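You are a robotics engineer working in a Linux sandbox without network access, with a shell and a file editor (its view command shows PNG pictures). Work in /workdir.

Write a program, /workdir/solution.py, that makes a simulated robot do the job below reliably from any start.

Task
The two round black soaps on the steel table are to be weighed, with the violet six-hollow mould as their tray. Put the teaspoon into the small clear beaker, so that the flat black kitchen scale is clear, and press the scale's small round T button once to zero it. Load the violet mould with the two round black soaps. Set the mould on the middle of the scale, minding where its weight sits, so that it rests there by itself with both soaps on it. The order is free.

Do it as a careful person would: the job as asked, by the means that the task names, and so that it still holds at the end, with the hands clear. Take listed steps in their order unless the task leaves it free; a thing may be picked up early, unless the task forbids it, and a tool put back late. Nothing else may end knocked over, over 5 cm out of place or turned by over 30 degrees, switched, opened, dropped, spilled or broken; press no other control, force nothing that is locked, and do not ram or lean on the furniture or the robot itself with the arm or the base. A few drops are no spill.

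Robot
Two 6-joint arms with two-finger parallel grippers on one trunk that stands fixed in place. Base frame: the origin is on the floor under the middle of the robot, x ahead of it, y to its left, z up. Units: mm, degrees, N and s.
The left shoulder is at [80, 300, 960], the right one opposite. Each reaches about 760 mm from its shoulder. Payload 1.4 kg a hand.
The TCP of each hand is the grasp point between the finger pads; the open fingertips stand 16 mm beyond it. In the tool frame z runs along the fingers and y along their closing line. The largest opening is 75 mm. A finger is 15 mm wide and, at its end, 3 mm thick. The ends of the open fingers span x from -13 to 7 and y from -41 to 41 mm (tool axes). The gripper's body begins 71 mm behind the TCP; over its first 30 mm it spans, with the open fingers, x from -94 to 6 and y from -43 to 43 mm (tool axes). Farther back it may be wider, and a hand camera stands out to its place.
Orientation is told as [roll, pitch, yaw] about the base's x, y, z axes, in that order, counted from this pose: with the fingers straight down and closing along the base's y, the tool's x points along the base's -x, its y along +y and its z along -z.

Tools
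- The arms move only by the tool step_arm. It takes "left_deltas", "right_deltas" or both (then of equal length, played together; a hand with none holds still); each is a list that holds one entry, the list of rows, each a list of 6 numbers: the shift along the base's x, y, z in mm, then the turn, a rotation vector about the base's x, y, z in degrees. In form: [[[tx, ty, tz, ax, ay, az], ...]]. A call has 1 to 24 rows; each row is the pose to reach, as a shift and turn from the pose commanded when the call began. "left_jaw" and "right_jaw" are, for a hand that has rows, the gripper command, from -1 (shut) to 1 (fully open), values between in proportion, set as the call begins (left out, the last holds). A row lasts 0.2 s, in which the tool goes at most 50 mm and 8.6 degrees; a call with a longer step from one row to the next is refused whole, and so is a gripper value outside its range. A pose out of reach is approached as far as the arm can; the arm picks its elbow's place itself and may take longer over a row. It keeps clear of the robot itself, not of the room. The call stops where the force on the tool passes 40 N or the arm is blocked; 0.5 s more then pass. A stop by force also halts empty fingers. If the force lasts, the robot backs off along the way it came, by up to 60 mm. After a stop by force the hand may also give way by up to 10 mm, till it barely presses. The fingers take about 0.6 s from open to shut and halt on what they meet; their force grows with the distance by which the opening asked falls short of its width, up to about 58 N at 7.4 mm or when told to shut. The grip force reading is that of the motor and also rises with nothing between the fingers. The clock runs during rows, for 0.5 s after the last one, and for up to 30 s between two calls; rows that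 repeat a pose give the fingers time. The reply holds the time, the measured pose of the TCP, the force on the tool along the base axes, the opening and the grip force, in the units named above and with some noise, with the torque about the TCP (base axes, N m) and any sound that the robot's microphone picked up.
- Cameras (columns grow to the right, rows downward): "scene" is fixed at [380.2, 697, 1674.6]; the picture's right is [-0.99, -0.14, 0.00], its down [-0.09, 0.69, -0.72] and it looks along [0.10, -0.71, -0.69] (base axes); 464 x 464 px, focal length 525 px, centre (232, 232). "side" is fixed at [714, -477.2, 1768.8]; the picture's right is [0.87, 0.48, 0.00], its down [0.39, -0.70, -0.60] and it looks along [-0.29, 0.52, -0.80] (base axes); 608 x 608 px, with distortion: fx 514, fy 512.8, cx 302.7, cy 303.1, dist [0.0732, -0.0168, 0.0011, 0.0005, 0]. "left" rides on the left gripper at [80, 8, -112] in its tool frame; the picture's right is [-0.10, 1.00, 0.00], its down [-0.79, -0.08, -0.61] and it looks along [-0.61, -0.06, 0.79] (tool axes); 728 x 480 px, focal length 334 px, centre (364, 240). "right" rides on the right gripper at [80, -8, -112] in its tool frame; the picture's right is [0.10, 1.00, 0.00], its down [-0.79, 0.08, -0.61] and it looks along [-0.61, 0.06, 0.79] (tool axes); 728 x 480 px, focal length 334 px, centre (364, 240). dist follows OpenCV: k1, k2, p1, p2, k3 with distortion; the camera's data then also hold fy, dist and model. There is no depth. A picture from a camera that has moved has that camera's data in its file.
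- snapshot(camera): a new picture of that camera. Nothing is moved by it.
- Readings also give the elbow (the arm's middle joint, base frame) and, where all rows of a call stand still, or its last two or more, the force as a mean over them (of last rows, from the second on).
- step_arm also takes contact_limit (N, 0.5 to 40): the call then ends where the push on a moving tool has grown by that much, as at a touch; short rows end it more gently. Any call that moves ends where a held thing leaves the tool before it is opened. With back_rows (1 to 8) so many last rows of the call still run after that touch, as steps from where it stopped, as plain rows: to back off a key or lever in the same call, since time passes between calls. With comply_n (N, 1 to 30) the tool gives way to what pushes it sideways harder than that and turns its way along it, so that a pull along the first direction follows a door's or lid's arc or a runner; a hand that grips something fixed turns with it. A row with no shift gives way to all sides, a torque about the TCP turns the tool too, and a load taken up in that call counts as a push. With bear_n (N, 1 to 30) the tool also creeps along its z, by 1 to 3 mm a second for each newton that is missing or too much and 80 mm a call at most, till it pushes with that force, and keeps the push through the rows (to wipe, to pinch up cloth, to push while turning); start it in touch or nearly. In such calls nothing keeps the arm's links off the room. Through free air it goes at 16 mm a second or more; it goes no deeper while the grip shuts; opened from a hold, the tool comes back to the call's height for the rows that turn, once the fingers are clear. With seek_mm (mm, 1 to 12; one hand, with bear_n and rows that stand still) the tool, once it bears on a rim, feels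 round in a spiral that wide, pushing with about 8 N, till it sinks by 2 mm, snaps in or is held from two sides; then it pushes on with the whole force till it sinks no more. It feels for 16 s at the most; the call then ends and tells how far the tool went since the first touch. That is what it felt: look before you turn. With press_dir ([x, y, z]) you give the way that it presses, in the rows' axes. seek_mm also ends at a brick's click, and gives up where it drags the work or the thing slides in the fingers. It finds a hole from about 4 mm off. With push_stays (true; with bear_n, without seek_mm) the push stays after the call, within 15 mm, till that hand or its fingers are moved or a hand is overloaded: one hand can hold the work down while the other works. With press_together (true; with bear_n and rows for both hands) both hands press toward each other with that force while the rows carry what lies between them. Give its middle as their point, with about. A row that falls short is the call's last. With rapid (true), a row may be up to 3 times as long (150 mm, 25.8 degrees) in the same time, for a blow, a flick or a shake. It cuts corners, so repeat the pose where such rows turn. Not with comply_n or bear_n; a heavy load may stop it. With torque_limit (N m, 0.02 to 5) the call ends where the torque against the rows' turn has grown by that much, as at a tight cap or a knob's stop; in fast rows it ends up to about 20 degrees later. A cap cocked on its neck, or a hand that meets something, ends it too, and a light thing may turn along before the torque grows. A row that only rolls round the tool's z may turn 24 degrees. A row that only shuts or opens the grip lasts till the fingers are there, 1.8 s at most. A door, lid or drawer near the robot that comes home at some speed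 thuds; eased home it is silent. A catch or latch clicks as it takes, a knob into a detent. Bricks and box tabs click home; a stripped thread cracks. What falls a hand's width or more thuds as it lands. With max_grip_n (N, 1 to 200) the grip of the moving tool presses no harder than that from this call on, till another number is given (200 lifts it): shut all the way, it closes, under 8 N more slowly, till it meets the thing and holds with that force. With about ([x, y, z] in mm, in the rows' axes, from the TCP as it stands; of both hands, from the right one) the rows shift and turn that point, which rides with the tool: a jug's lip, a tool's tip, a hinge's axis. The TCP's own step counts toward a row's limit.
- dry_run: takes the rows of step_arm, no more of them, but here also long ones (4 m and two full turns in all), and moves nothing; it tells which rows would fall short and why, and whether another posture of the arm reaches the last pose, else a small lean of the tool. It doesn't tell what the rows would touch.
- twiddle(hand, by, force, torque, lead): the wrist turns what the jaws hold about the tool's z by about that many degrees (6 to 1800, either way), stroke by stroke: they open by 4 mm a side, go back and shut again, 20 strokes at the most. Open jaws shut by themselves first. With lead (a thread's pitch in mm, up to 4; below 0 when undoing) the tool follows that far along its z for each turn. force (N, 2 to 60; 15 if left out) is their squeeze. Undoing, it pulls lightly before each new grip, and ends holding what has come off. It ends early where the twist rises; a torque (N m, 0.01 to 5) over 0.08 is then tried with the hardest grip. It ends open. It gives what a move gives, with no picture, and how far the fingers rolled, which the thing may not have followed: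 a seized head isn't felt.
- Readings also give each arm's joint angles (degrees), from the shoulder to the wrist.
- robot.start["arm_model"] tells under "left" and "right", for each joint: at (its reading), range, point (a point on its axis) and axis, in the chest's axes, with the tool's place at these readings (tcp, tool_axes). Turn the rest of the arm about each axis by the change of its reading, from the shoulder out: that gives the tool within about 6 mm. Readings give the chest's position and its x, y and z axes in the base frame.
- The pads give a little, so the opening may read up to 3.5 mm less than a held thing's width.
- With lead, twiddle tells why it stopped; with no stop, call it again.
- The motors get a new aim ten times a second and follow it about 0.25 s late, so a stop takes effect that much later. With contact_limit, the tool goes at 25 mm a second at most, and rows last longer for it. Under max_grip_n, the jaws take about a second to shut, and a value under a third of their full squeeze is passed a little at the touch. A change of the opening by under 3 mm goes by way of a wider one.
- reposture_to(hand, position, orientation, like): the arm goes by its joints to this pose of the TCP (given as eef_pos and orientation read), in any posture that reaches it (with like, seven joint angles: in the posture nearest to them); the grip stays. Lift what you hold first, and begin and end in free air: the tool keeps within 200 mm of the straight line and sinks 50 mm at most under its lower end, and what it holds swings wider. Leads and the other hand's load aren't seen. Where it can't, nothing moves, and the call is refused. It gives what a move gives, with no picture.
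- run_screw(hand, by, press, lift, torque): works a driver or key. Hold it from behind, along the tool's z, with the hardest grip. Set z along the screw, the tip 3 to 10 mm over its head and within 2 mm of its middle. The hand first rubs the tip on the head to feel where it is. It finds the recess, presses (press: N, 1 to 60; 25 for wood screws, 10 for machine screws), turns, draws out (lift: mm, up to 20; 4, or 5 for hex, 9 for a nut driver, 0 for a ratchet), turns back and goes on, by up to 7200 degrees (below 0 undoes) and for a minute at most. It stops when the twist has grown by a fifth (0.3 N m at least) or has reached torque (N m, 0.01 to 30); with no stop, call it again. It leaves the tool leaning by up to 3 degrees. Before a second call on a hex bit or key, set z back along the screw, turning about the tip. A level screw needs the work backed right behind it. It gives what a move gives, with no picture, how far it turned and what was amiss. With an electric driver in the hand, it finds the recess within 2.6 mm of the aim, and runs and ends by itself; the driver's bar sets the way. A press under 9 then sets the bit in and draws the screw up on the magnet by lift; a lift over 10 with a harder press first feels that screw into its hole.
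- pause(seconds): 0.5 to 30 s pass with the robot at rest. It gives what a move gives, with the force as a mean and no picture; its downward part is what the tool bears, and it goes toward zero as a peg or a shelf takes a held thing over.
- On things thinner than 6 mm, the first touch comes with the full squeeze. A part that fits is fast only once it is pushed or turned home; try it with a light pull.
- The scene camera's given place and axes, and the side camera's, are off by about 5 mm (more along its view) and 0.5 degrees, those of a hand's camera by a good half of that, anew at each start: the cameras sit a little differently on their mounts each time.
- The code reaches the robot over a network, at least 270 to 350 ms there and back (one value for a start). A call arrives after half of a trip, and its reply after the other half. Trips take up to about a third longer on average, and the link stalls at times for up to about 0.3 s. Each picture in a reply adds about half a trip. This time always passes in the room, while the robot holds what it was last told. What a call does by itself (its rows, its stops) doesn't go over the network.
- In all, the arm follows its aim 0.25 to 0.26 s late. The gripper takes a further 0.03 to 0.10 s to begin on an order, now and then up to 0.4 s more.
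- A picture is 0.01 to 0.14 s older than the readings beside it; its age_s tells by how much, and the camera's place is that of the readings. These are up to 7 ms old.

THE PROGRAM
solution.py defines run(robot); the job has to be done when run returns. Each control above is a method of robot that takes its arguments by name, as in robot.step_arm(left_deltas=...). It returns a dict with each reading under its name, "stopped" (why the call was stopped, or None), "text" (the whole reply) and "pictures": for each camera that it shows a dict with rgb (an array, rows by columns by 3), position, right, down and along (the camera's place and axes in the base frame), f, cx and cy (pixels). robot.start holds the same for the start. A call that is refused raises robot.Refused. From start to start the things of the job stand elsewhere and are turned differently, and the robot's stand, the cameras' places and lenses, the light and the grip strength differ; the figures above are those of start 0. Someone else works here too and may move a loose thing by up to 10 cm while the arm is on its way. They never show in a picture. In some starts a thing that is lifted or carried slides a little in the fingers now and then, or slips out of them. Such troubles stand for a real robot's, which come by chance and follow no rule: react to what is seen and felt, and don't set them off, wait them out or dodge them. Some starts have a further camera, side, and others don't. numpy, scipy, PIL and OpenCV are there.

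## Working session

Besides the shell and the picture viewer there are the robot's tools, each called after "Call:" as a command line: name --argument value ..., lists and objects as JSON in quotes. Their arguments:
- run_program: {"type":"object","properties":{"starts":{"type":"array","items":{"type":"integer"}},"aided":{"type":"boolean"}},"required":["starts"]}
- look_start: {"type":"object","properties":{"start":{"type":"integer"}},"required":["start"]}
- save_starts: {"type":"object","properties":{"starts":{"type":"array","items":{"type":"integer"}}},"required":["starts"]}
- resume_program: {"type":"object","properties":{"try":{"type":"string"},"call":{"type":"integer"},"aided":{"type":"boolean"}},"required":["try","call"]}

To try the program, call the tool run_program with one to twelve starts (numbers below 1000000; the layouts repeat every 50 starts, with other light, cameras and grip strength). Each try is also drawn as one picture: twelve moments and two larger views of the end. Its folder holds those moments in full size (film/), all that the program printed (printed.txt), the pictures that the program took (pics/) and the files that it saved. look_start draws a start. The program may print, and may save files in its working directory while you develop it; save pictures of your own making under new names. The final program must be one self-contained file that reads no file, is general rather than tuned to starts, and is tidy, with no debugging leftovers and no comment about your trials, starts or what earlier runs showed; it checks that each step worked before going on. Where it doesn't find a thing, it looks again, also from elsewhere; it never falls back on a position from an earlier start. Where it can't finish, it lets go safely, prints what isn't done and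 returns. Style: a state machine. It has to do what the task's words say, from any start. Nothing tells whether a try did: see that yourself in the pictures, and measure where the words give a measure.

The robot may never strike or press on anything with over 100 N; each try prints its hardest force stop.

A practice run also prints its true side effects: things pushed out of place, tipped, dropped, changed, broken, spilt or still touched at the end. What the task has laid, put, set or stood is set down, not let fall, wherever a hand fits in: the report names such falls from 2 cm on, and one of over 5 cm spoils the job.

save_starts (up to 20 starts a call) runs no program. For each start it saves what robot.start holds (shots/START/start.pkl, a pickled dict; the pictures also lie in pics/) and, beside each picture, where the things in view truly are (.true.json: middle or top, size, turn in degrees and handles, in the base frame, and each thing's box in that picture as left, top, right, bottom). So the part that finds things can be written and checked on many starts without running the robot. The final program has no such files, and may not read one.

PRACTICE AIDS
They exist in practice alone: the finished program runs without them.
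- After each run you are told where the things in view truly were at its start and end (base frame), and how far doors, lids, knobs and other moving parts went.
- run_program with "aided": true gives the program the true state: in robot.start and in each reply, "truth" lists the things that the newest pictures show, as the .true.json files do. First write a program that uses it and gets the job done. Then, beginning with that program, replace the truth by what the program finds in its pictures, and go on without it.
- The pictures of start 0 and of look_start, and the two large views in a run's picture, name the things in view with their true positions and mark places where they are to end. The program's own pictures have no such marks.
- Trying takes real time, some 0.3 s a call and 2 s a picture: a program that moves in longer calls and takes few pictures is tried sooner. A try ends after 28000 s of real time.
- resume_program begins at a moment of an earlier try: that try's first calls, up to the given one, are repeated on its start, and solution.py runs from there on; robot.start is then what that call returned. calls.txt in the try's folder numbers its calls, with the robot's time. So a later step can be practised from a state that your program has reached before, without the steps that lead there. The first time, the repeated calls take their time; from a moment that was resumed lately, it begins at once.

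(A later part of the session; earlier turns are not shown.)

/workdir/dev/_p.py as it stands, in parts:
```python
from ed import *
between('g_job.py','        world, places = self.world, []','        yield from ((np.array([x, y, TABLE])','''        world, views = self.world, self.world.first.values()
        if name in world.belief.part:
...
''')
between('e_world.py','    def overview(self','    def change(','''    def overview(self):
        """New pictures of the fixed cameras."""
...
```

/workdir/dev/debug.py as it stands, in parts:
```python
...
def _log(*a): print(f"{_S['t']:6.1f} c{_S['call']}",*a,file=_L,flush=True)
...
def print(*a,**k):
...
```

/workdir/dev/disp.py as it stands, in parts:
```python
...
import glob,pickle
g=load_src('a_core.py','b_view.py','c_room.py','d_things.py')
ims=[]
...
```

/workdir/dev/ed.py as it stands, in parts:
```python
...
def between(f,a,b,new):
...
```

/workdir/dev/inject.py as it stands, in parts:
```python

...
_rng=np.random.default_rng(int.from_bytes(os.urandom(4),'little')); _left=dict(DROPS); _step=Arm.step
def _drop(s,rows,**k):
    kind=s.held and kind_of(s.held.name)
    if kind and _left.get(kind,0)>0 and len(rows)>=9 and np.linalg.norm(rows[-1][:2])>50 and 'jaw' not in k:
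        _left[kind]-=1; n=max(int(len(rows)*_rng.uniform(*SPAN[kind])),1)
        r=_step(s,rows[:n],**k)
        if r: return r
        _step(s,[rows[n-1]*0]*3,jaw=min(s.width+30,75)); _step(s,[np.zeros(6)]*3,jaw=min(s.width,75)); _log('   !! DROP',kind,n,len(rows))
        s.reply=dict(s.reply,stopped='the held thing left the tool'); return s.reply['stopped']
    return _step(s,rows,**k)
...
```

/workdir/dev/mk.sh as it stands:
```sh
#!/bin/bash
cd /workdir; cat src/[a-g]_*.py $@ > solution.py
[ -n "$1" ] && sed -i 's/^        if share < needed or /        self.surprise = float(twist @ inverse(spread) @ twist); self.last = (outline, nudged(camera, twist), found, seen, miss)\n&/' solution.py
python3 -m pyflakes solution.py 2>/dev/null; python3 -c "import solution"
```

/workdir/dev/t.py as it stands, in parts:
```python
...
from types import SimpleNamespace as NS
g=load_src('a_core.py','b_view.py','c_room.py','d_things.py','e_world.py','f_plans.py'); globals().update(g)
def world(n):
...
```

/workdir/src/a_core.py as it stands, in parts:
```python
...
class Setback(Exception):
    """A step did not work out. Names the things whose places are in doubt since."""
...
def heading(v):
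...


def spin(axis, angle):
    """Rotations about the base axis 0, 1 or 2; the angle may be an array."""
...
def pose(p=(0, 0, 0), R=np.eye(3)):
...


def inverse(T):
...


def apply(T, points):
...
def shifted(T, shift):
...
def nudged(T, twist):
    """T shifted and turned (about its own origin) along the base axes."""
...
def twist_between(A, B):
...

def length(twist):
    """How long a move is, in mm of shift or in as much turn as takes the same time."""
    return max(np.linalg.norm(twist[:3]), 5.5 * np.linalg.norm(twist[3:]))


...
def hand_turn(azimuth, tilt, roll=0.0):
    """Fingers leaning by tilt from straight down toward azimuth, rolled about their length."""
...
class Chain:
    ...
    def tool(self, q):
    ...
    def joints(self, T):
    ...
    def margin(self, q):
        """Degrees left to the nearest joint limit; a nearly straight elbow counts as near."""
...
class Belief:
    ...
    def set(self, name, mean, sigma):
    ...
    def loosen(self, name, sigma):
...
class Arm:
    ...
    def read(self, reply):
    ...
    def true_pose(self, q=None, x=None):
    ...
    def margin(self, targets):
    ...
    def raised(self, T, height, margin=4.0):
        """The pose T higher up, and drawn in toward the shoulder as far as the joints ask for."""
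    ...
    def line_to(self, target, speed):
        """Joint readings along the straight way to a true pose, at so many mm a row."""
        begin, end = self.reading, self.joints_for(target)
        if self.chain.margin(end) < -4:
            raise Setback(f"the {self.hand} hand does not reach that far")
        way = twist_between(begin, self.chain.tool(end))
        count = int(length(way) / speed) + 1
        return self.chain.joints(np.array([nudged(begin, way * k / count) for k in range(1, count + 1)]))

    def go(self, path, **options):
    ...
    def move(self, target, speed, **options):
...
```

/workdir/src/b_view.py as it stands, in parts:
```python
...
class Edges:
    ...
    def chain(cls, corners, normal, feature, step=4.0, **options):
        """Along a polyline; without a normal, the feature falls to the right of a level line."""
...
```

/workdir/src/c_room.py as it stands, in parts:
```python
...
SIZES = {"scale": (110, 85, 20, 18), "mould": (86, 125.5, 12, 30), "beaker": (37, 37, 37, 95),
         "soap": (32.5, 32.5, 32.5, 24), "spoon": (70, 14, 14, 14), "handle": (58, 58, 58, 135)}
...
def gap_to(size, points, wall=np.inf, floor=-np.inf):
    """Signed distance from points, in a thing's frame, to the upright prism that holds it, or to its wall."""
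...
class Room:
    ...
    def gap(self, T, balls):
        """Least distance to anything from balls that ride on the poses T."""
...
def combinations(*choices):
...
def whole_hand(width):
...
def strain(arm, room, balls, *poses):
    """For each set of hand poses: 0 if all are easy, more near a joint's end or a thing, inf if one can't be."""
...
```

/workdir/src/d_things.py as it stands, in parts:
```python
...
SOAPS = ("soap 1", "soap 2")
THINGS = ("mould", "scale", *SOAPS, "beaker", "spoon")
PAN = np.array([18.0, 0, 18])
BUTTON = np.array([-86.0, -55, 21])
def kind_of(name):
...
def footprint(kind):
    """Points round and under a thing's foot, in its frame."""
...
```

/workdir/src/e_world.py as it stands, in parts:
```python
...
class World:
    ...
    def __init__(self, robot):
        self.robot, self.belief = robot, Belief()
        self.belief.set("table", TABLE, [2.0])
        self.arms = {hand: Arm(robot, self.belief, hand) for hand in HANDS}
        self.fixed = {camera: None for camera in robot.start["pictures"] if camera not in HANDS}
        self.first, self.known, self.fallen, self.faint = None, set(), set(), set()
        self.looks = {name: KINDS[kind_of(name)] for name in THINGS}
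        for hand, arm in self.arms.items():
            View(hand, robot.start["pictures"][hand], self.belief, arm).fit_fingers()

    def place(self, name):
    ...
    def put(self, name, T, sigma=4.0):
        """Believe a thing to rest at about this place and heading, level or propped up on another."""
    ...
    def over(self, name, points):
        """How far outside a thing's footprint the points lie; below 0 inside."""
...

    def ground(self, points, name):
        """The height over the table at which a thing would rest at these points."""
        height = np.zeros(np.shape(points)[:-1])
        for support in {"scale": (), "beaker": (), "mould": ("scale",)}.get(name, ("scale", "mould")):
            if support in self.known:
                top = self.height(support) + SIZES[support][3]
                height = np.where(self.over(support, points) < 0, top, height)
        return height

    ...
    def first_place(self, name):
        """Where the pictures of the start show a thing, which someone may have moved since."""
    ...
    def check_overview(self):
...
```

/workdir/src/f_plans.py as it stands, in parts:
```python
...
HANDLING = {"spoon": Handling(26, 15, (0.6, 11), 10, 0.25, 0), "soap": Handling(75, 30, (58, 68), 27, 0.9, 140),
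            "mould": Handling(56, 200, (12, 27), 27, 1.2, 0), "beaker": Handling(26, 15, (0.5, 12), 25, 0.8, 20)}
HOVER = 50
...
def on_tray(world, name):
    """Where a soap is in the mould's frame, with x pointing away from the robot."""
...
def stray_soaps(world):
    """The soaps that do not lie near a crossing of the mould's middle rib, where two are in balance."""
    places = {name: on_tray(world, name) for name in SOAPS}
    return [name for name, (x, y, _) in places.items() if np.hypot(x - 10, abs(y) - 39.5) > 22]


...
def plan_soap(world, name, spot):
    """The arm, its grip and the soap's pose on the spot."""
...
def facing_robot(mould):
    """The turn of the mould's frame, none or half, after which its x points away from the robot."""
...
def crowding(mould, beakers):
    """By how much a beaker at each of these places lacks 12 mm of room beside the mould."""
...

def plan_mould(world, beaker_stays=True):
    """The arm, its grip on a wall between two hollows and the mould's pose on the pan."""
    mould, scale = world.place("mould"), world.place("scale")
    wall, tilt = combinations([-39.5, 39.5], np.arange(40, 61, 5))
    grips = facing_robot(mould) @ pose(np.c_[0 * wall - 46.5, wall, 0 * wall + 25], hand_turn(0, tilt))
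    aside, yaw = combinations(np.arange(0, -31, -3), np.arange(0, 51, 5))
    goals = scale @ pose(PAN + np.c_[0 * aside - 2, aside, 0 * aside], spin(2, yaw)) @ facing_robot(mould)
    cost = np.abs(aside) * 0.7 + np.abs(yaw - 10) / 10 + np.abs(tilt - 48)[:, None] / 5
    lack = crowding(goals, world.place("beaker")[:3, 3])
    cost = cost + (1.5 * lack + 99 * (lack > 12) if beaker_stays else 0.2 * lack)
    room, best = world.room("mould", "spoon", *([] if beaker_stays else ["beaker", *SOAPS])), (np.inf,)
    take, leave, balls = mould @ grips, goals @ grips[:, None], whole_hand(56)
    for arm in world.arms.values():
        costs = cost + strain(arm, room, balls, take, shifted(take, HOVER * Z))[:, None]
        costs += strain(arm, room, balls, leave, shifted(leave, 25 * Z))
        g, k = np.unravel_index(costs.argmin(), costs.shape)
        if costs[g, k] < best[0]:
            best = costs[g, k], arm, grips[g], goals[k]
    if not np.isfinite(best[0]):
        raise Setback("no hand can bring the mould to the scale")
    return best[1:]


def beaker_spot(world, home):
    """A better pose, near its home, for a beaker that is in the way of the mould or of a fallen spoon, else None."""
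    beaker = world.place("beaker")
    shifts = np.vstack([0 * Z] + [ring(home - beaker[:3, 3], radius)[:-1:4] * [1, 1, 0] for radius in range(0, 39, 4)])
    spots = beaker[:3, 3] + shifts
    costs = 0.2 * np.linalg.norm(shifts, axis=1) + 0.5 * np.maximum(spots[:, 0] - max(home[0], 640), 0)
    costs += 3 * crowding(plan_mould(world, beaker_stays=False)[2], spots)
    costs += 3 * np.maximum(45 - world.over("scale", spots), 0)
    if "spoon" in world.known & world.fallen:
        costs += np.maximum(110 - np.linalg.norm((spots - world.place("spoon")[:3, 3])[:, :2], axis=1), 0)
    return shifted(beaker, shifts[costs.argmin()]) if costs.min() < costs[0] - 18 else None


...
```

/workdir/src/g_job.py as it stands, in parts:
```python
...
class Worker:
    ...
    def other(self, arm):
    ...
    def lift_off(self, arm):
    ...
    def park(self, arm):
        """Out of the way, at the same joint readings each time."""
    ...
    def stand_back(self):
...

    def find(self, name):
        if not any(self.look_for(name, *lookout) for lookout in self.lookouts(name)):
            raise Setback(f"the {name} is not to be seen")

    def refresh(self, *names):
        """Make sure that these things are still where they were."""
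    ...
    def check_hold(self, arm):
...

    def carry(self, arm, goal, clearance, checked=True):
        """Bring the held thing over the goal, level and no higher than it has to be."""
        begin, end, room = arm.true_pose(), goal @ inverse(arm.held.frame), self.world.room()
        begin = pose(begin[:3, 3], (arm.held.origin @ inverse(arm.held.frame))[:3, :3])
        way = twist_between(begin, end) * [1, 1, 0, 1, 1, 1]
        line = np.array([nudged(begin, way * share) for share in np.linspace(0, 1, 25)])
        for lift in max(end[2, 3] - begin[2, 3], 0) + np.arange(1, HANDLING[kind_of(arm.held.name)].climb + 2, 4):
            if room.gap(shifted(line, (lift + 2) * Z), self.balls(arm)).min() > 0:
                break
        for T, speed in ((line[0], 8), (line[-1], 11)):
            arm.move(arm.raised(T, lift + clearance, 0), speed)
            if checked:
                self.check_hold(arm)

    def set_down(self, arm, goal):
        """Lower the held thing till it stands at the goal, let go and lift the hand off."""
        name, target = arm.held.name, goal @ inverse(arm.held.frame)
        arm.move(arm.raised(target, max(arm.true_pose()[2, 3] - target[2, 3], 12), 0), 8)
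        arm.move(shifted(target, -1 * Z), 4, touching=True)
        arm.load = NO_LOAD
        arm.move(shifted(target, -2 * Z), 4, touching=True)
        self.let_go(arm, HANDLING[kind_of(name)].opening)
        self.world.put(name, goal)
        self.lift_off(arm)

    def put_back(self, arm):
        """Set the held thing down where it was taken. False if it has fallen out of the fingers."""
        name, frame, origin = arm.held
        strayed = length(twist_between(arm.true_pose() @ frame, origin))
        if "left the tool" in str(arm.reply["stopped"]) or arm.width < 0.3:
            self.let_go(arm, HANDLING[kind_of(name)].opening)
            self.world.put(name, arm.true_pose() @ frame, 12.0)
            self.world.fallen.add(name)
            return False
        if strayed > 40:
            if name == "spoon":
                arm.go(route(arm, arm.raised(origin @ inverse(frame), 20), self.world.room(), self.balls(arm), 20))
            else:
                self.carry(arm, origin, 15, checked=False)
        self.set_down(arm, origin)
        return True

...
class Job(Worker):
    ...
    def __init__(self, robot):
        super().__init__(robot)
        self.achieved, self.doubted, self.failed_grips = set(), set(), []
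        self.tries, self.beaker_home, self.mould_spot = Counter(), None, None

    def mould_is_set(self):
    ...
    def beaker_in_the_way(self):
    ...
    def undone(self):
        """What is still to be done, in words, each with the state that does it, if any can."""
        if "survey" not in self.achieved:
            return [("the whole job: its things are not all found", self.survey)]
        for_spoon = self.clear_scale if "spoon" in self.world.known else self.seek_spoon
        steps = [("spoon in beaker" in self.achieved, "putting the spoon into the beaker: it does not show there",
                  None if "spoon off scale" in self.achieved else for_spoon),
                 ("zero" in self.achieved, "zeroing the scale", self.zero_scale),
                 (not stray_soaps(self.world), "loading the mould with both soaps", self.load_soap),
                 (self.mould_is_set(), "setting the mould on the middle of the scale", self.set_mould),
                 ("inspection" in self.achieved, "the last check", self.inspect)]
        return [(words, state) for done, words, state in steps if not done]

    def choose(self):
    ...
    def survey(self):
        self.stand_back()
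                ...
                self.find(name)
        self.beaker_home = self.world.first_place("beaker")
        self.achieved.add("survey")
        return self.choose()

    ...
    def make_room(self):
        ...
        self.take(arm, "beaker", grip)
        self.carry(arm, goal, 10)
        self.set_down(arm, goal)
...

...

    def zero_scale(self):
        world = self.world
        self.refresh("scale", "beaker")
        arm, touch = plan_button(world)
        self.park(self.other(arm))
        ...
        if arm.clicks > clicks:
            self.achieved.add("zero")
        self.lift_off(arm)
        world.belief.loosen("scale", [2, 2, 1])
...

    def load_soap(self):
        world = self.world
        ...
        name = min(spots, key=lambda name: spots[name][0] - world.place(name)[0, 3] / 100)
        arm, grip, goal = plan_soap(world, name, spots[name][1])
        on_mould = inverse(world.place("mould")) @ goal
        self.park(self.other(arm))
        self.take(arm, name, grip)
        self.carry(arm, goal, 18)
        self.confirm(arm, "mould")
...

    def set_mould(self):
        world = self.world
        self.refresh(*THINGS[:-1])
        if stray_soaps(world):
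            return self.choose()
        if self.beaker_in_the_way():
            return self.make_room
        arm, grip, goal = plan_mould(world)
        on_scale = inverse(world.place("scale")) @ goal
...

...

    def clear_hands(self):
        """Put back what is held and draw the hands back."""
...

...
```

View /workdir/dev/m.png

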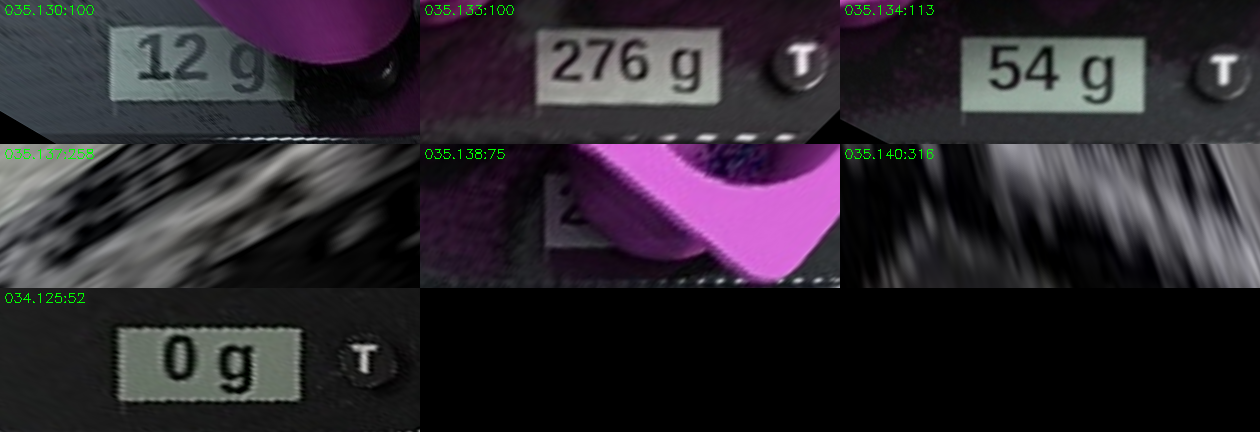

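```bash
cd /workdir/dev; for d in ../runs/034_*; do grep -c click $d/log.txt; done | tr '\n' ' '; cat p; ./p <<'E'
sub('a_core.py','''def length(twist):''','''def poses_between(A, B, count):
    return np.array([nudged(A, twist_between(A, B) * share) for share in np.linspace(0, 1, count)])


def length(twist):''',
'''        way = twist_between(begin, self.chain.tool(end))
        count = int(length(way) / speed) + 1
        return self.chain.joints(np.array([nudged(begin, way * k / count) for k in range(1, count + 1)]))
''','''        end = self.chain.tool(end)
        return self.chain.joints(poses_between(begin, end, int(length(twist_between(begin, end)) / speed) + 2)[1:])
''')
sub('e_world.py','''        self.first, self.known, self.fallen, self.faint = None, set(), set(), set()
''','''        self.first, self.known, self.faint = None, set(), set()
        self.fallen, self.as_fallen = set(), set()
''',
'''    def ground(self, points, name):''','''    def mould_touches_scale(self):
        if not {"mould", "scale"} <= self.known:
            return False
        return self.over("scale", apply(self.place("mould"), footprint("mould"))).min() < 0

    def clicks(self):
        return sum(arm.clicks for arm in self.arms.values())

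    def ground(self, points, name):''')
sub('f_plans.py','''    """The soaps that do not lie near a crossing of the mould's middle rib, where two are in balance."""
    places = {name: on_tray(world, name) for name in SOAPS}
    return [name for name, (x, y, _) in places.items() if np.hypot(x - 10, abs(y) - 39.5) > 22]
''','''    """The soaps that have not been laid near a crossing of the mould's middle rib, where two are in balance."""
    places = {name: on_tray(world, name) for name in SOAPS}
    return [name for name, (x, y, _) in places.items()
            if np.hypot(x - 10, abs(y) - 39.5) > 22 or name in world.as_fallen]
''',
'''crowding(plan_mould(world, beaker_stays=False)[2], spots)''','''crowding(plan_weighing(world, beaker_stays=False)[2], spots)''')
between('f_plans.py','def plan_mould(','def beaker_spot(','''def plan_mould(world, goals, cost, *ignored):
    """The arm, its grip on a wall between two hollows and the best of these goals for the mould."""
    mould, balls, best = world.place("mould"), whole_hand(56), (np.inf,)
    wall, tilt = combinations([-39.5, 39.5], np.arange(40, 61, 5))
    grips = facing_robot(mould) @ pose(np.c_[0 * wall - 46.5, wall, 0 * wall + 25], hand_turn(0, tilt))
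    goals = goals @ facing_robot(mould)
    take, leave = mould @ grips, goals @ grips[:, None]
    before, after = world.room("mould", "spoon", *ignored), world.room("mould", "spoon", *SOAPS, *ignored)
    for arm in world.arms.values():
        costs = cost + (np.abs(tilt - 48) / 5 + strain(arm, before, balls, take, shifted(take, HOVER * Z)))[:, None]
        costs += strain(arm, after, balls, leave, shifted(leave, 25 * Z))
        g, k = np.unravel_index(costs.argmin(), costs.shape)
        if costs[g, k] < best[0]:
            best = costs[g, k], arm, grips[g], goals[k]
    if not np.isfinite(best[0]):
        raise Setback("no hand can move the mould to its place")
    return best[1:]


def plan_weighing(world, beaker_stays=True):
    """The plan that brings the mould onto the middle of the pan."""
    aside, yaw = combinations(np.arange(0, -31, -3), np.arange(0, 51, 5))
    goals = world.place("scale") @ pose(PAN + np.c_[0 * aside - 2, aside, 0 * aside], spin(2, yaw))
    cost, lack = np.abs(aside) * 0.7 + np.abs(yaw - 10) / 10, crowding(goals, world.place("beaker")[:3, 3])
    if beaker_stays:
        return plan_mould(world, goals, cost + 1.5 * lack + 99 * (lack > 12))
    return plan_mould(world, goals, cost + 0.2 * lack, "beaker", *SOAPS)


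def plan_unloading(world, home):
    """The plan that brings the mould back to the table, near its home and clear of the scale."""
    x, y, yaw = combinations(np.arange(-40, 41, 20), np.arange(-20, 21, 10), np.arange(-20, 21, 10))
    goals = home @ facing_robot(home) @ pose(np.c_[x, y, 0 * x], spin(2, yaw))
    lack = np.maximum(15 - world.over("scale", apply(goals, footprint("mould"))).min(1), 0)
    lack += crowding(goals, world.place("beaker")[:3, 3])
    return plan_mould(world, goals, np.hypot(x, y) / 20 + np.abs(yaw) / 10 + 5 * lack)


def way_past_button(world, arm, grip, goal):
    """A pose by way of which the mould gets to the goal, as little over the T button as the arm's reach allows."""
    begin, scale = world.place("mould"), world.place("scale")
    ahead = np.arange(0, 71, 10)
    stops = shifted(poses_between(begin, goal, 6)[1:-1, None], ahead[:, None] * scale[:3, 0])
    costs = ahead / 40 + strain(arm, world.room("mould", *SOAPS), whole_hand(20), shifted(stops @ grip, 40 * Z))
    for index in np.ndindex(costs.shape):
        way = np.vstack([poses_between(begin, stops[index], 12), poses_between(stops[index], goal, 12)])
        beside = gap_to(SIZES["mould"], apply(inverse(way), apply(scale, BUTTON)) - 999 * Z)
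        costs[index] += np.clip(10 - beside, 0, 15).mean() + crowding(way, world.place("beaker")[:3, 3]).max()
    return stops[np.unravel_index(costs.argmin(), costs.shape)]


''')
between('g_job.py','    def carry(','    def set_down(','''    def carry(self, arm, stops, clearance, checked=True):
        """Bring the held thing over each stop in turn, level and no higher than it has to be."""
        here, room = arm.true_pose()[:3, 3], self.world.room()
        corners = np.array([arm.held.origin, *stops]) @ inverse(arm.held.frame)
        rise = max(corners[-1, 2, 3] - here[2], 0)
        corners[0, :3, 3], corners[:, 2, 3] = here, here[2]
        way = np.vstack([poses_between(a, b, 25) for a, b in zip(corners, corners[1:])])
        for lift in rise + np.arange(1, HANDLING[kind_of(arm.held.name)].climb + 2, 4):
            if room.gap(shifted(way, (lift + 2) * Z), self.balls(arm)).min() > 0:
                break
        for T, speed in zip(corners, [8] + [11] * len(stops)):
            arm.move(arm.raised(T, lift + clearance, 0), speed)
            if checked:
                self.check_hold(arm)

''')
between('g_job.py','    def set_mould(','    def clear_hands(','''    def move_mould(self, arm, grip, goal):
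        """Carry the mould, with the soaps on it, to a goal on the scale or beside it."""
        world = self.world
        from_scale = inverse(world.place("scale")) @ goal
        detour = way_past_button(world, arm, grip, goal)
        self.park(self.other(arm))
        self.take(arm, "mould", grip)
        self.mould_spot = None
        self.achieved.discard("inspection")
        riders = {name: inverse(arm.held.origin) @ world.place(name) for name in SOAPS}
        world.known -= set(SOAPS)
        weights = [HANDLING["mould"].weight] + [HANDLING["soap"].weight] * 2
        middle = np.average([10 * Z] + [T[:3, 3] + 12 * Z for T in riders.values()], 0, weights)
        arm.load = (sum(weights), apply(arm.held.frame, middle))
        self.carry(arm, [detour, goal], 26)
        world.check_overview()
        goal = world.place("scale") @ from_scale
        self.set_down(arm, goal)
        for name, T in riders.items():
            world.put(name, goal @ T)
        return from_scale[:3, 3]

    def unload_scale(self):
        """The T button was pressed by mishap: the mould has to come off for the scale to be zeroed anew."""
        self.move_mould(*plan_unloading(self.world, self.mould_home))
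        self.find("mould")
        return self.choose()

    def set_mould(self):
        self.refresh(*THINGS[:-1])
        if stray_soaps(self.world):
            return self.choose()
        if self.beaker_in_the_way():
            return self.make_room
        self.mould_spot = self.move_mould(*plan_weighing(self.world))
        return self.inspect

    def inspect(self):
        for name in ("mould", *SOAPS, "beaker"):
            self.find(name)
        self.stand_back()
        if self.mould_is_set() and not stray_soaps(self.world):
            self.achieved.add("inspection")
        return self.choose()

''')
sub('g_job.py','self.carry(arm, origin, 15, checked=False)','self.carry(arm, [origin], 15, checked=False)',
'self.carry(arm, goal, 10)','self.carry(arm, [goal], 10)','self.carry(arm, goal, 18)','self.carry(arm, [goal], 18)',
'''    def find(self, name):
        if not any(''','''    def find(self, name):
        """Look till a thing is found. The scale is not looked for while the mould hides it."""
        if name == "scale" and self.world.mould_touches_scale():
            return
        if not any(''',
'''            self.world.fallen.add(name)
            return False''','''            self.world.fallen.add(name)
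            self.world.as_fallen.add(name)
            return False''',
'''        self.tries, self.beaker_home, self.mould_spot = Counter(), None, None
''','''        self.tries, self.zeroing_click = Counter(), None
        self.beaker_home, self.mould_home, self.mould_spot = None, None, None
''',
'''                 ("zero" in self.achieved, "zeroing the scale", self.zero_scale),
                 (not stray_soaps(self.world), "loading the mould with both soaps", self.load_soap),
''','''                 (not stray_soaps(self.world), "loading the mould with both soaps", self.load_soap),
                 (self.zeroing_click == self.world.clicks(), "zeroing the scale", self.zero_scale),
''',
'''        self.beaker_home = self.world.first_place("beaker")
''','''        self.beaker_home, self.mould_home = self.world.first_place("beaker"), self.world.place("mould")
''',
'''        self.refresh("scale", "beaker")
        arm, touch''','''        self.refresh(*THINGS[:-1])
        if stray_soaps(world):
            return self.choose()
        if world.mould_touches_scale():
            return self.unload_scale
        arm, touch''',
'''            self.achieved.add("zero")
''','''            self.zeroing_click = world.clicks()
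''',
'''        arm, grip, goal = plan_soap(world, name, spots[name][1])
''','''        world.as_fallen.discard(name)
        arm, grip, goal = plan_soap(world, name, spots[name][1])
''')
# load_soap before zero_scale in the text
import re
f='/workdir/src/g_job.py'; s=open(f).read()
a,b,c=s.index('    def zero_scale('),s.index('    def load_soap('),s.index('    def move_mould(')
open(f,'w').write(s[:a]+s[b:c]+s[a:b]+s[c:])
E
cat t6.py
```

```text
1 1 1 1 1 1 1 1 1 1 1 1 #!/bin/bash
# apply a patch script from stdin, then build with the harness
cd /workdir/dev; (echo "from ed import *"; cat) > _p.py; python3 _p.py && ./mk.sh dev/debug.py && echo built
built
from lib import *
from types import SimpleNamespace as NS
g=load_src(*sorted(os.listdir('/workdir/src'))); G=NS(**g)
def world(n,places):
    w=G.World(NS(start=start(n)))
    for k,T in places.items(): w.put(k,T,.3)
    return w
if __name__=='__main__':
    v,d=saved(g,'029_start23',48)
    w=world(23,{k:d['places'][k] for k in G.THINGS}); w.fallen.add('spoon'); w.faint.add('spoon')
    goal=G.beaker_spot(w,40.); print(goal)
    print(G.plan_beaker(w,goal))
    b=w.place('beaker')
    for sh in ([-16,37,0],[-24,55,0],[-40,90,0],[-150,0,0]):
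        w.put('beaker',G.shifted(b,sh))
        try: r=G.plan_spoon(w,[]); print(sh,r[0].hand,r[2],r[4] is None)
        except G.Setback as e: print(sh,e)
```

```bash
cd /workdir/dev; ./p <<'E'
between('g_job.py','        for depth in (11, 18):','        world.belief.loosen("scale", [2, 2, 1])','''        try:
            for depth in (11, 18):
                if arm.clicks == clicks:
                    arm.move(shifted(touch, -depth * Z), 6, touching=True)
            self.lift_off(arm)
        finally:
            if arm.clicks > clicks:
                self.zeroing_click = world.clicks()
''')
E
cat > t7.py <<'E'
from t6 import *
import time
for sx in (520,570,620):
  for sy in (50,100,150):
    S=np.array([sx,sy,900.]); M=S+[-50,-230,0]
    w=world(23,{'scale':G.pose(S),'mould':G.pose(M),'soap 1':G.pose(M+[10,39.5,0]),'soap 2':G.pose(M+[10,-39.5,0]),'beaker':G.pose(S+[0,230,0])})
    arm,grip,goal=G.plan_weighing(w); t=time.time(); via=G.way_past_button(w,arm,grip,goal); t=time.time()-t
    way=np.vstack([G.poses_between(w.place('mould'),via,20),G.poses_between(via,goal,20)])
    b=G.gap_to(G.SIZES['mould'],G.apply(G.inverse(way),S+G.BUTTON)-999*G.Z)
    hw=way@grip; hw[:,2,3]=970
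    home=w.place('mould')
    o=f"{sx} {sy} {arm.hand} via {(via[:2,3]-S[:2]).round()} yaw {G.heading(goal[:3,0]):.0f} gap {b.min():.0f} margin {arm.margin(hw).min():.0f} t {t:.2f}"
    w.put('mould',G.shifted(home,[25,110,0])); 
    for n,y in zip(G.SOAPS,(39.5,-39.5)): w.put(n,G.pose(M+[35,110+y,0]))
    a2,g2,goal2=G.plan_unloading(w,home); print(o,'| unload',a2.hand,(goal2[:3,3]-M).round(),round(G.heading(goal2[:3,0])),w.mould_touches_scale())
E
python3 t7.py
```

```text
built
520 50 right via [  23. -184.] yaw 10 gap 15 margin 19 t 0.03 | unload left [0. 0. 0.] 0 True
520 100 left via [  23. -184.] yaw 10 gap 15 margin 16 t 0.03 | unload left [0. 0. 0.] 0 True
520 150 left via [  23. -184.] yaw 10 gap 15 margin 11 t 0.03 | unload left [0. 0. 0.] 0 True
570 50 right via [  23. -184.] yaw 10 gap 15 margin 18 t 0.03 | unload right [0. 0. 0.] 0 True
570 100 left via [  23. -184.] yaw 10 gap 15 margin 8 t 0.03 | unload left [0. 0. 0.] 0 True
570 150 left via [  23. -184.] yaw 10 gap 15 margin 16 t 0.03 | unload left [0. 0. 0.] 0 True
620 50 right via [  23. -184.] yaw 10 gap 15 margin 10 t 0.03 | unload right [0. 0. 0.] 0 True
620 100 left via [  36. -138.] yaw 10 gap 1 margin 8 t 0.03 | unload right [0. 0. 0.] 0 True
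620 150 left via [  13. -184.] yaw 10 gap 8 margin 9 t 0.03 | unload left [0. 0. 0.] 0 True
```

```bash
cd /workdir/dev; cat > drops.py <<'E'

DROPS={"soap":1,"mould":2}; SPAN={"soap":(.6,1),"mould":(.1,1),"spoon":(.2,1)}; FAKE=.5
E
python3 - <<'E'
s=open('inject.py').read()
s=s.replace("        s.reply=dict(","        if kind=='mould' and _rng.random()<FAKE: s.clicks+=1; _log('   !! FAKECLICK')\n        s.reply=dict(").replace("len(rows)>=9 and np.linalg.norm(rows[-1][:2])>50","len(rows)>=9 and np.linalg.norm(rows[-1][:2])>(50 if kind!='mould' else 110)")
open('inject.py','w').write(s)
E
cd ..; dev/mk.sh dev/debug.py dev/drops.py dev/inject.py
```

```text
(no output)
```

Call:
run_program --starts '[141,142,143,144,145,146,147,149]' --aided true

```text
start 141: the program ran to its end; ended at 491 s after 287 calls; force stops 0; side effects: none; picture: runs/036_start141/film.png
truly, at the start (base frame, mm): teaspoon middle [596.0, 32.0, 925.0], turned -94.0 degrees; lab beaker middle [565.0, 299.0, 947.0], turned -91.0 degrees; kitchen scale tare button middle [434.0, -5.0, 919.0], slid to -0.0 (shut 0.0, open 2.0); round charcoal soap middle [430.0, -380.0, 912.0], turned -90.0 degrees; left violet soap mould middle [470.0, -180.0, 915.0], turned 0.0 degrees; round charcoal soap middle [550.0, -380.0, 912.0], turned -90.0 degrees; kitchen scale pan top [538.0, 50.0, 918.0], turned -90.0 degrees; kitchen scale middle [520.0, 50.0, 909.0], turned -90.0 degrees; splash goggles middle [716.0, 441.0, 919.0], turned -87.0 degrees
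truly, at the end (base frame, mm): teaspoon middle [576.0, 279.0, 972.0], turned 112.0 degrees; lab beaker middle [565.0, 299.0, 947.0], turned -91.0 degrees; kitchen scale tare button middle [434.0, -5.0, 919.0], slid to -0.0 (shut 0.0, open 2.0); round charcoal soap middle [552.0, 17.0, 960.0], turned -38.0 degrees; left violet soap mould middle [534.0, 53.0, 933.0], turned 11.0 degrees; round charcoal soap middle [538.0, 87.0, 960.0], turned -48.0 degrees; kitchen scale pan top [538.0, 50.0, 918.0], turned -90.0 degrees; kitchen scale middle [520.0, 50.0, 909.0], turned -90.0 degrees; splash goggles middle [716.0, 441.0, 919.0], turned -87.0 degrees
truly, parts that move: kitchen scale tare button slides from 0 (shut) to 2 (open) mm: -0 at the start, -0 to 2 on the way, -0 at the end
clear_scale: the spoon is not where it was
load_soap: the right arm was stopped: the held thing left the tool
set_mould: the right arm was stopped: the held thing left the tool
unload_scale: the left arm was stopped: the held thing left the tool
Done.

start 142: the program ran to its end; ended at 602 s after 356 calls; force stops 0; side effects: none; picture: runs/036_start142/film.png
truly, at the start (base frame, mm): teaspoon middle [584.0, 87.0, 925.0], turned -84.0 degrees; lab beaker middle [646.0, 261.0, 947.0], turned 151.0 degrees; kitchen scale tare button middle [484.0, 45.0, 919.0], slid to -0.0 (shut 0.0, open 2.0); round charcoal soap middle [480.0, -330.0, 912.0], turned -90.0 degrees; left violet soap mould middle [520.0, -130.0, 915.0], turned 0.0 degrees; round charcoal soap middle [600.0, -330.0, 912.0], turned -90.0 degrees; kitchen scale pan top [588.0, 100.0, 918.0], turned -90.0 degrees; kitchen scale middle [570.0, 100.0, 909.0], turned -90.0 degrees
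truly, at the end (base frame, mm): teaspoon middle [665.0, 251.0, 970.0], turned 134.0 degrees; lab beaker middle [646.0, 261.0, 947.0], turned 151.0 degrees; kitchen scale tare button middle [484.0, 45.0, 919.0], slid to -0.0 (shut 0.0, open 2.0); round charcoal soap middle [615.0, 76.0, 960.0], turned -35.0 degrees; left violet soap mould middle [588.0, 100.0, 933.0], turned 35.0 degrees; round charcoal soap middle [577.0, 137.0, 960.0], turned -32.0 degrees; kitchen scale pan top [588.0, 100.0, 918.0], turned -90.0 degrees; kitchen scale middle [570.0, 100.0, 909.0], turned -90.0 degrees
truly, parts that move: kitchen scale tare button slides from 0 (shut) to 2 (open) mm: -0 at the start, -0 to 2 on the way, -0 at the end; induction plate heat dial turns from 210 (shut) to 0 (open) degrees: 210 at the start, 210 to 210 on the way, 210 at the end
insert_spoon: the left arm was stopped: stopped in row 11 (left hand): the held thing left the tool; the commanded pose is now the measured one
load_soap: the right arm was stopped: the held thing left the tool
set_mould: the left arm was stopped: the held thing left the tool
set_mould: the left arm was stopped: the held thing left the tool
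Done.

start 143: the program ran to its end; ended at 1123 s after 711 calls; force stops 0; side effects: left violet soap mould was let fall 3 cm into its place; picture: runs/036_start143/film.png
truly, at the start (base frame, mm): teaspoon middle [661.0, 78.0, 925.0], turned 2.0 degrees; lab beaker middle [630.0, 349.0, 947.0], turned -78.0 degrees; kitchen scale tare button middle [534.0, 45.0, 919.0], slid to -0.0 (shut 0.0, open 2.0); round charcoal soap middle [530.0, -330.0, 912.0], turned -90.0 degrees; left violet soap mould middle [570.0, -130.0, 915.0], turned 0.0 degrees; round charcoal soap middle [650.0, -330.0, 912.0], turned -90.0 degrees; kitchen scale pan top [638.0, 100.0, 918.0], turned -90.0 degrees; kitchen scale middle [620.0, 100.0, 909.0], turned -90.0 degrees; splash goggles middle [816.0, 491.0, 919.0], turned -87.0 degrees
truly, at the end (base frame, mm): teaspoon middle [619.0, 360.0, 965.0], turned -14.0 degrees; lab beaker middle [625.0, 352.0, 947.0], turned -78.0 degrees; kitchen scale tare button middle [534.0, 45.0, 919.0], slid to -0.0 (shut 0.0, open 2.0); round charcoal soap middle [645.0, -99.0, 949.0], turned -61.0 degrees; left violet soap mould middle [633.0, -60.0, 926.0], turned 3.0 degrees; round charcoal soap middle [640.0, -35.0, 956.0], turned -54.0 degrees; kitchen scale pan top [638.0, 100.0, 918.0], turned -90.0 degrees; kitchen scale middle [620.0, 100.0, 909.0], turned -90.0 degrees
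truly, parts that move: kitchen scale tare button slides from 0 (shut) to 2 (open) mm: -0 at the start, -0 to 2 on the way, -0 at the end; blender's run key slides from 0 (shut) to 2 (open) mm: -0 at the start, -0 to -0 on the way, -0 at the end
load_soap: the right arm was stopped: the held thing left the tool
set_mould: the right arm was stopped: the held thing left the tool
set_mould: the right arm was stopped: the held thing left the tool
recover: the soap 2 is not to be seen
load_soap: the soap 2 is not to be seen
load_soap: the soap 2 is not to be seen
load_soap: the soap 2 is not to be seen
load_soap: the soap 2 is not to be seen
load_soap: the soap 2 is not to be seen
load_soap: the soap 2 is not to be seen
load_soap: the soap 2 is not to be seen
load_soap: the soap 2 is not to be seen
load_soap: the soap 2 is not to be seen
load_soap: the soap 2 is not to be seen
Not done: loading the mould with both soaps
Not done: setting the mould on the middle of the scale
Not done: the last check

start 144: the program ran to its end; ended at 406 s after 230 calls; force stops 0; side effects: none; picture: runs/036_start144/film.png
truly, at the start (base frame, mm): teaspoon middle [611.0, 154.0, 925.0], turned -132.0 degrees; lab beaker middle [586.0, 444.0, 947.0], turned 56.0 degrees; kitchen scale tare button middle [534.0, 95.0, 919.0], slid to -0.0 (shut 0.0, open 2.0); round charcoal soap middle [530.0, -280.0, 912.0], turned -90.0 degrees; left violet soap mould middle [570.0, -80.0, 915.0], turned 0.0 degrees; round charcoal soap middle [650.0, -280.0, 912.0], turned -90.0 degrees; kitchen scale pan top [638.0, 150.0, 918.0], turned -90.0 degrees; kitchen scale middle [620.0, 150.0, 909.0], turned -90.0 degrees
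truly, at the end (base frame, mm): teaspoon middle [590.0, 467.0, 971.0], turned -97.0 degrees; lab beaker middle [586.0, 444.0, 947.0], turned 56.0 degrees; kitchen scale tare button middle [534.0, 95.0, 919.0], slid to -0.0 (shut 0.0, open 2.0); round charcoal soap middle [650.0, 112.0, 960.0], turned -58.0 degrees; left violet soap mould middle [634.0, 147.0, 933.0], turned 9.0 degrees; round charcoal soap middle [637.0, 186.0, 960.0], turned -55.0 degrees; kitchen scale pan top [638.0, 150.0, 918.0], turned -90.0 degrees; kitchen scale middle [620.0, 150.0, 909.0], turned -90.0 degrees
truly, parts that move: kitchen scale tare button slides from 0 (shut) to 2 (open) mm: -0 at the start, -0 to 2 on the way, -0 at the end; blender's run key slides from 0 (shut) to 2 (open) mm: -0 at the start, -0 to -0 on the way, -0 at the end
load_soap: the right arm was stopped: the held thing left the tool
set_mould: the left arm was stopped: the held thing left the tool
Done.

start 145: the program ran to its end; ended at 581 s after 357 calls; force stops 0; side effects: none; picture: runs/036_start145/film.png
truly, at the start (base frame, mm): teaspoon middle [678.0, 110.0, 925.0], turned -55.0 degrees; lab beaker middle [616.0, 305.0, 947.0], turned 9.0 degrees; kitchen scale tare button middle [534.0, 45.0, 919.0], slid to -0.0 (shut 0.0, open 2.0); round charcoal soap middle [530.0, -330.0, 912.0], turned -90.0 degrees; left violet soap mould middle [570.0, -130.0, 915.0], turned 0.0 degrees; round charcoal soap middle [650.0, -330.0, 912.0], turned -90.0 degrees; kitchen scale pan top [638.0, 100.0, 918.0], turned -90.0 degrees; kitchen scale middle [620.0, 100.0, 909.0], turned -90.0 degrees; splash goggles middle [816.0, 491.0, 919.0], turned -87.0 degrees
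truly, at the end (base frame, mm): teaspoon middle [599.0, 328.0, 970.0], turned -43.0 degrees; lab beaker middle [610.0, 312.0, 947.0], turned 9.0 degrees; kitchen scale tare button middle [534.0, 45.0, 919.0], slid to -0.0 (shut 0.0, open 2.0); round charcoal soap middle [658.0, 70.0, 960.0], turned -42.0 degrees; left violet soap mould middle [635.0, 100.0, 933.0], turned 19.0 degrees; round charcoal soap middle [635.0, 132.0, 960.0], turned -45.0 degrees; kitchen scale pan top [638.0, 100.0, 918.0], turned -90.0 degrees; kitchen scale middle [620.0, 100.0, 909.0], turned -90.0 degrees
truly, parts that move: kitchen scale tare button slides from 0 (shut) to 2 (open) mm: -0 at the start, -0 to 2 on the way, -0 at the end; blender's run key slides from 0 (shut) to 2 (open) mm: -0 at the start, -0 to -0 on the way, -0 at the end
load_soap: the right arm was stopped: the held thing left the tool
set_mould: the right arm was stopped: the held thing left the tool
set_mould: the right arm was stopped: the held thing left the tool
load_soap: no hand can bring soap 1 to the mould
Done.

start 146: the program ran to its end; ended at 346 s after 215 calls; force stops 0; side effects: none; picture: runs/036_start146/film.png
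truly, at the start (base frame, mm): teaspoon middle [573.0, 45.0, 925.0], turned -34.0 degrees; lab beaker middle [664.0, 319.0, 947.0], turned 1.0 degrees; kitchen scale tare button middle [534.0, -5.0, 919.0], slid to -0.0 (shut 0.0, open 2.0); round charcoal soap middle [530.0, -380.0, 912.0], turned -90.0 degrees; left violet soap mould middle [570.0, -180.0, 915.0], turned 0.0 degrees; round charcoal soap middle [650.0, -380.0, 912.0], turned -90.0 degrees; kitchen scale pan top [638.0, 50.0, 918.0], turned -90.0 degrees; kitchen scale middle [620.0, 50.0, 909.0], turned -90.0 degrees; splash goggles middle [816.0, 441.0, 919.0], turned -87.0 degrees
truly, at the end (base frame, mm): teaspoon middle [653.0, 314.0, 963.0], turned 0.0 degrees; lab beaker middle [662.0, 316.0, 947.0], turned 1.0 degrees; kitchen scale tare button middle [534.0, -5.0, 919.0], slid to -0.0 (shut 0.0, open 2.0); round charcoal soap middle [649.0, 7.0, 960.0], turned -42.0 degrees; left violet soap mould middle [633.0, 45.0, 933.0], turned 9.0 degrees; round charcoal soap middle [633.0, 83.0, 960.0], turned -55.0 degrees; kitchen scale pan top [638.0, 50.0, 918.0], turned -90.0 degrees
truly, parts that move: kitchen scale tare button slides from 0 (shut) to 2 (open) mm: -0 at the start, -0 to 2 on the way, -0 at the end; induction plate heat dial turns from 210 (shut) to 0 (open) degrees: 210 at the start, 210 to 210 on the way, 210 at the end
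load_soap: the right arm was stopped: the held thing left the tool
set_mould: the right arm was stopped: the held thing left the tool
Done.

start 147: the program ran to its end; ended at 416 s after 242 calls; force stops 0; side effects: none; picture: runs/036_start147/film.png
truly, at the start (base frame, mm): teaspoon middle [577.0, 144.0, 925.0], turned -10.0 degrees; lab beaker middle [609.0, 299.0, 947.0], turned 87.0 degrees; kitchen scale tare button middle [484.0, 45.0, 919.0], slid to -0.0 (shut 0.0, open 2.0); round charcoal soap middle [480.0, -330.0, 912.0], turned -90.0 degrees; left violet soap mould middle [520.0, -130.0, 915.0], turned 0.0 degrees; round charcoal soap middle [600.0, -330.0, 912.0], turned -90.0 degrees; kitchen scale pan top [588.0, 100.0, 918.0], turned -90.0 degrees; kitchen scale middle [570.0, 100.0, 909.0], turned -90.0 degrees
truly, at the end (base frame, mm): teaspoon middle [606.0, 308.0, 964.0], turned -48.0 degrees; lab beaker middle [609.0, 299.0, 947.0], turned 87.0 degrees; kitchen scale tare button middle [484.0, 45.0, 919.0], slid to -0.0 (shut 0.0, open 2.0); round charcoal soap middle [604.0, 58.0, 960.0], turned -51.0 degrees; left violet soap mould middle [584.0, 97.0, 933.0], turned 8.0 degrees; round charcoal soap middle [590.0, 130.0, 960.0], turned -54.0 degrees; kitchen scale pan top [588.0, 100.0, 918.0], turned -90.0 degrees; kitchen scale middle [570.0, 100.0, 909.0], turned -90.0 degrees
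truly, parts that move: kitchen scale tare button slides from 0 (shut) to 2 (open) mm: -0 at the start, -0 to 2 on the way, -0 at the end; induction plate heat dial turns from 210 (shut) to 0 (open) degrees: 210 at the start, 210 to 210 on the way, 210 at the end
load_soap: the right arm was stopped: the held thing left the tool
set_mould: the left arm was stopped: the held thing left the tool
Done.

start 149: the program ran to its end; ended at 575 s after 338 calls; force stops 0; side effects: none; picture: runs/036_start149/film.png
truly, at the start (base frame, mm): teaspoon middle [617.0, 72.0, 925.0], turned -103.0 degrees; lab beaker middle [589.0, 212.0, 947.0], turned -67.0 degrees; kitchen scale tare button middle [484.0, -5.0, 919.0], slid to -0.0 (shut 0.0, open 2.0); round charcoal soap middle [480.0, -380.0, 912.0], turned -90.0 degrees; left violet soap mould middle [520.0, -180.0, 915.0], turned 0.0 degrees; round charcoal soap middle [600.0, -380.0, 912.0], turned -90.0 degrees; kitchen scale pan top [588.0, 50.0, 918.0], turned -90.0 degrees; kitchen scale middle [570.0, 50.0, 909.0], turned -90.0 degrees
truly, at the end (base frame, mm): teaspoon middle [638.0, 247.0, 972.0], turned 100.0 degrees; lab beaker middle [629.0, 269.0, 947.0], turned -67.0 degrees; kitchen scale tare button middle [484.0, -5.0, 919.0], slid to -0.0 (shut 0.0, open 2.0); round charcoal soap middle [607.0, 18.0, 960.0], turned -46.0 degrees; left violet soap mould middle [591.0, 51.0, 933.0], turned 9.0 degrees; round charcoal soap middle [592.0, 93.0, 960.0], turned -53.0 degrees; kitchen scale pan top [588.0, 50.0, 918.0], turned -90.0 degrees; kitchen scale middle [570.0, 50.0, 909.0], turned -90.0 degrees
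truly, parts that move: kitchen scale tare button slides from 0 (shut) to 2 (open) mm: -0 at the start, -0 to 2 on the way, -0 at the end; induction plate heat dial turns from 210 (shut) to 0 (open) degrees: 210 at the start, 210 to 210 on the way, 210 at the end
make_room: the beaker is not where it was
load_soap: the right arm was stopped: the held thing left the tool
set_mould: the right arm was stopped: the held thing left the tool
unload_scale: the right arm was stopped: the held thing left the tool
Done.
```

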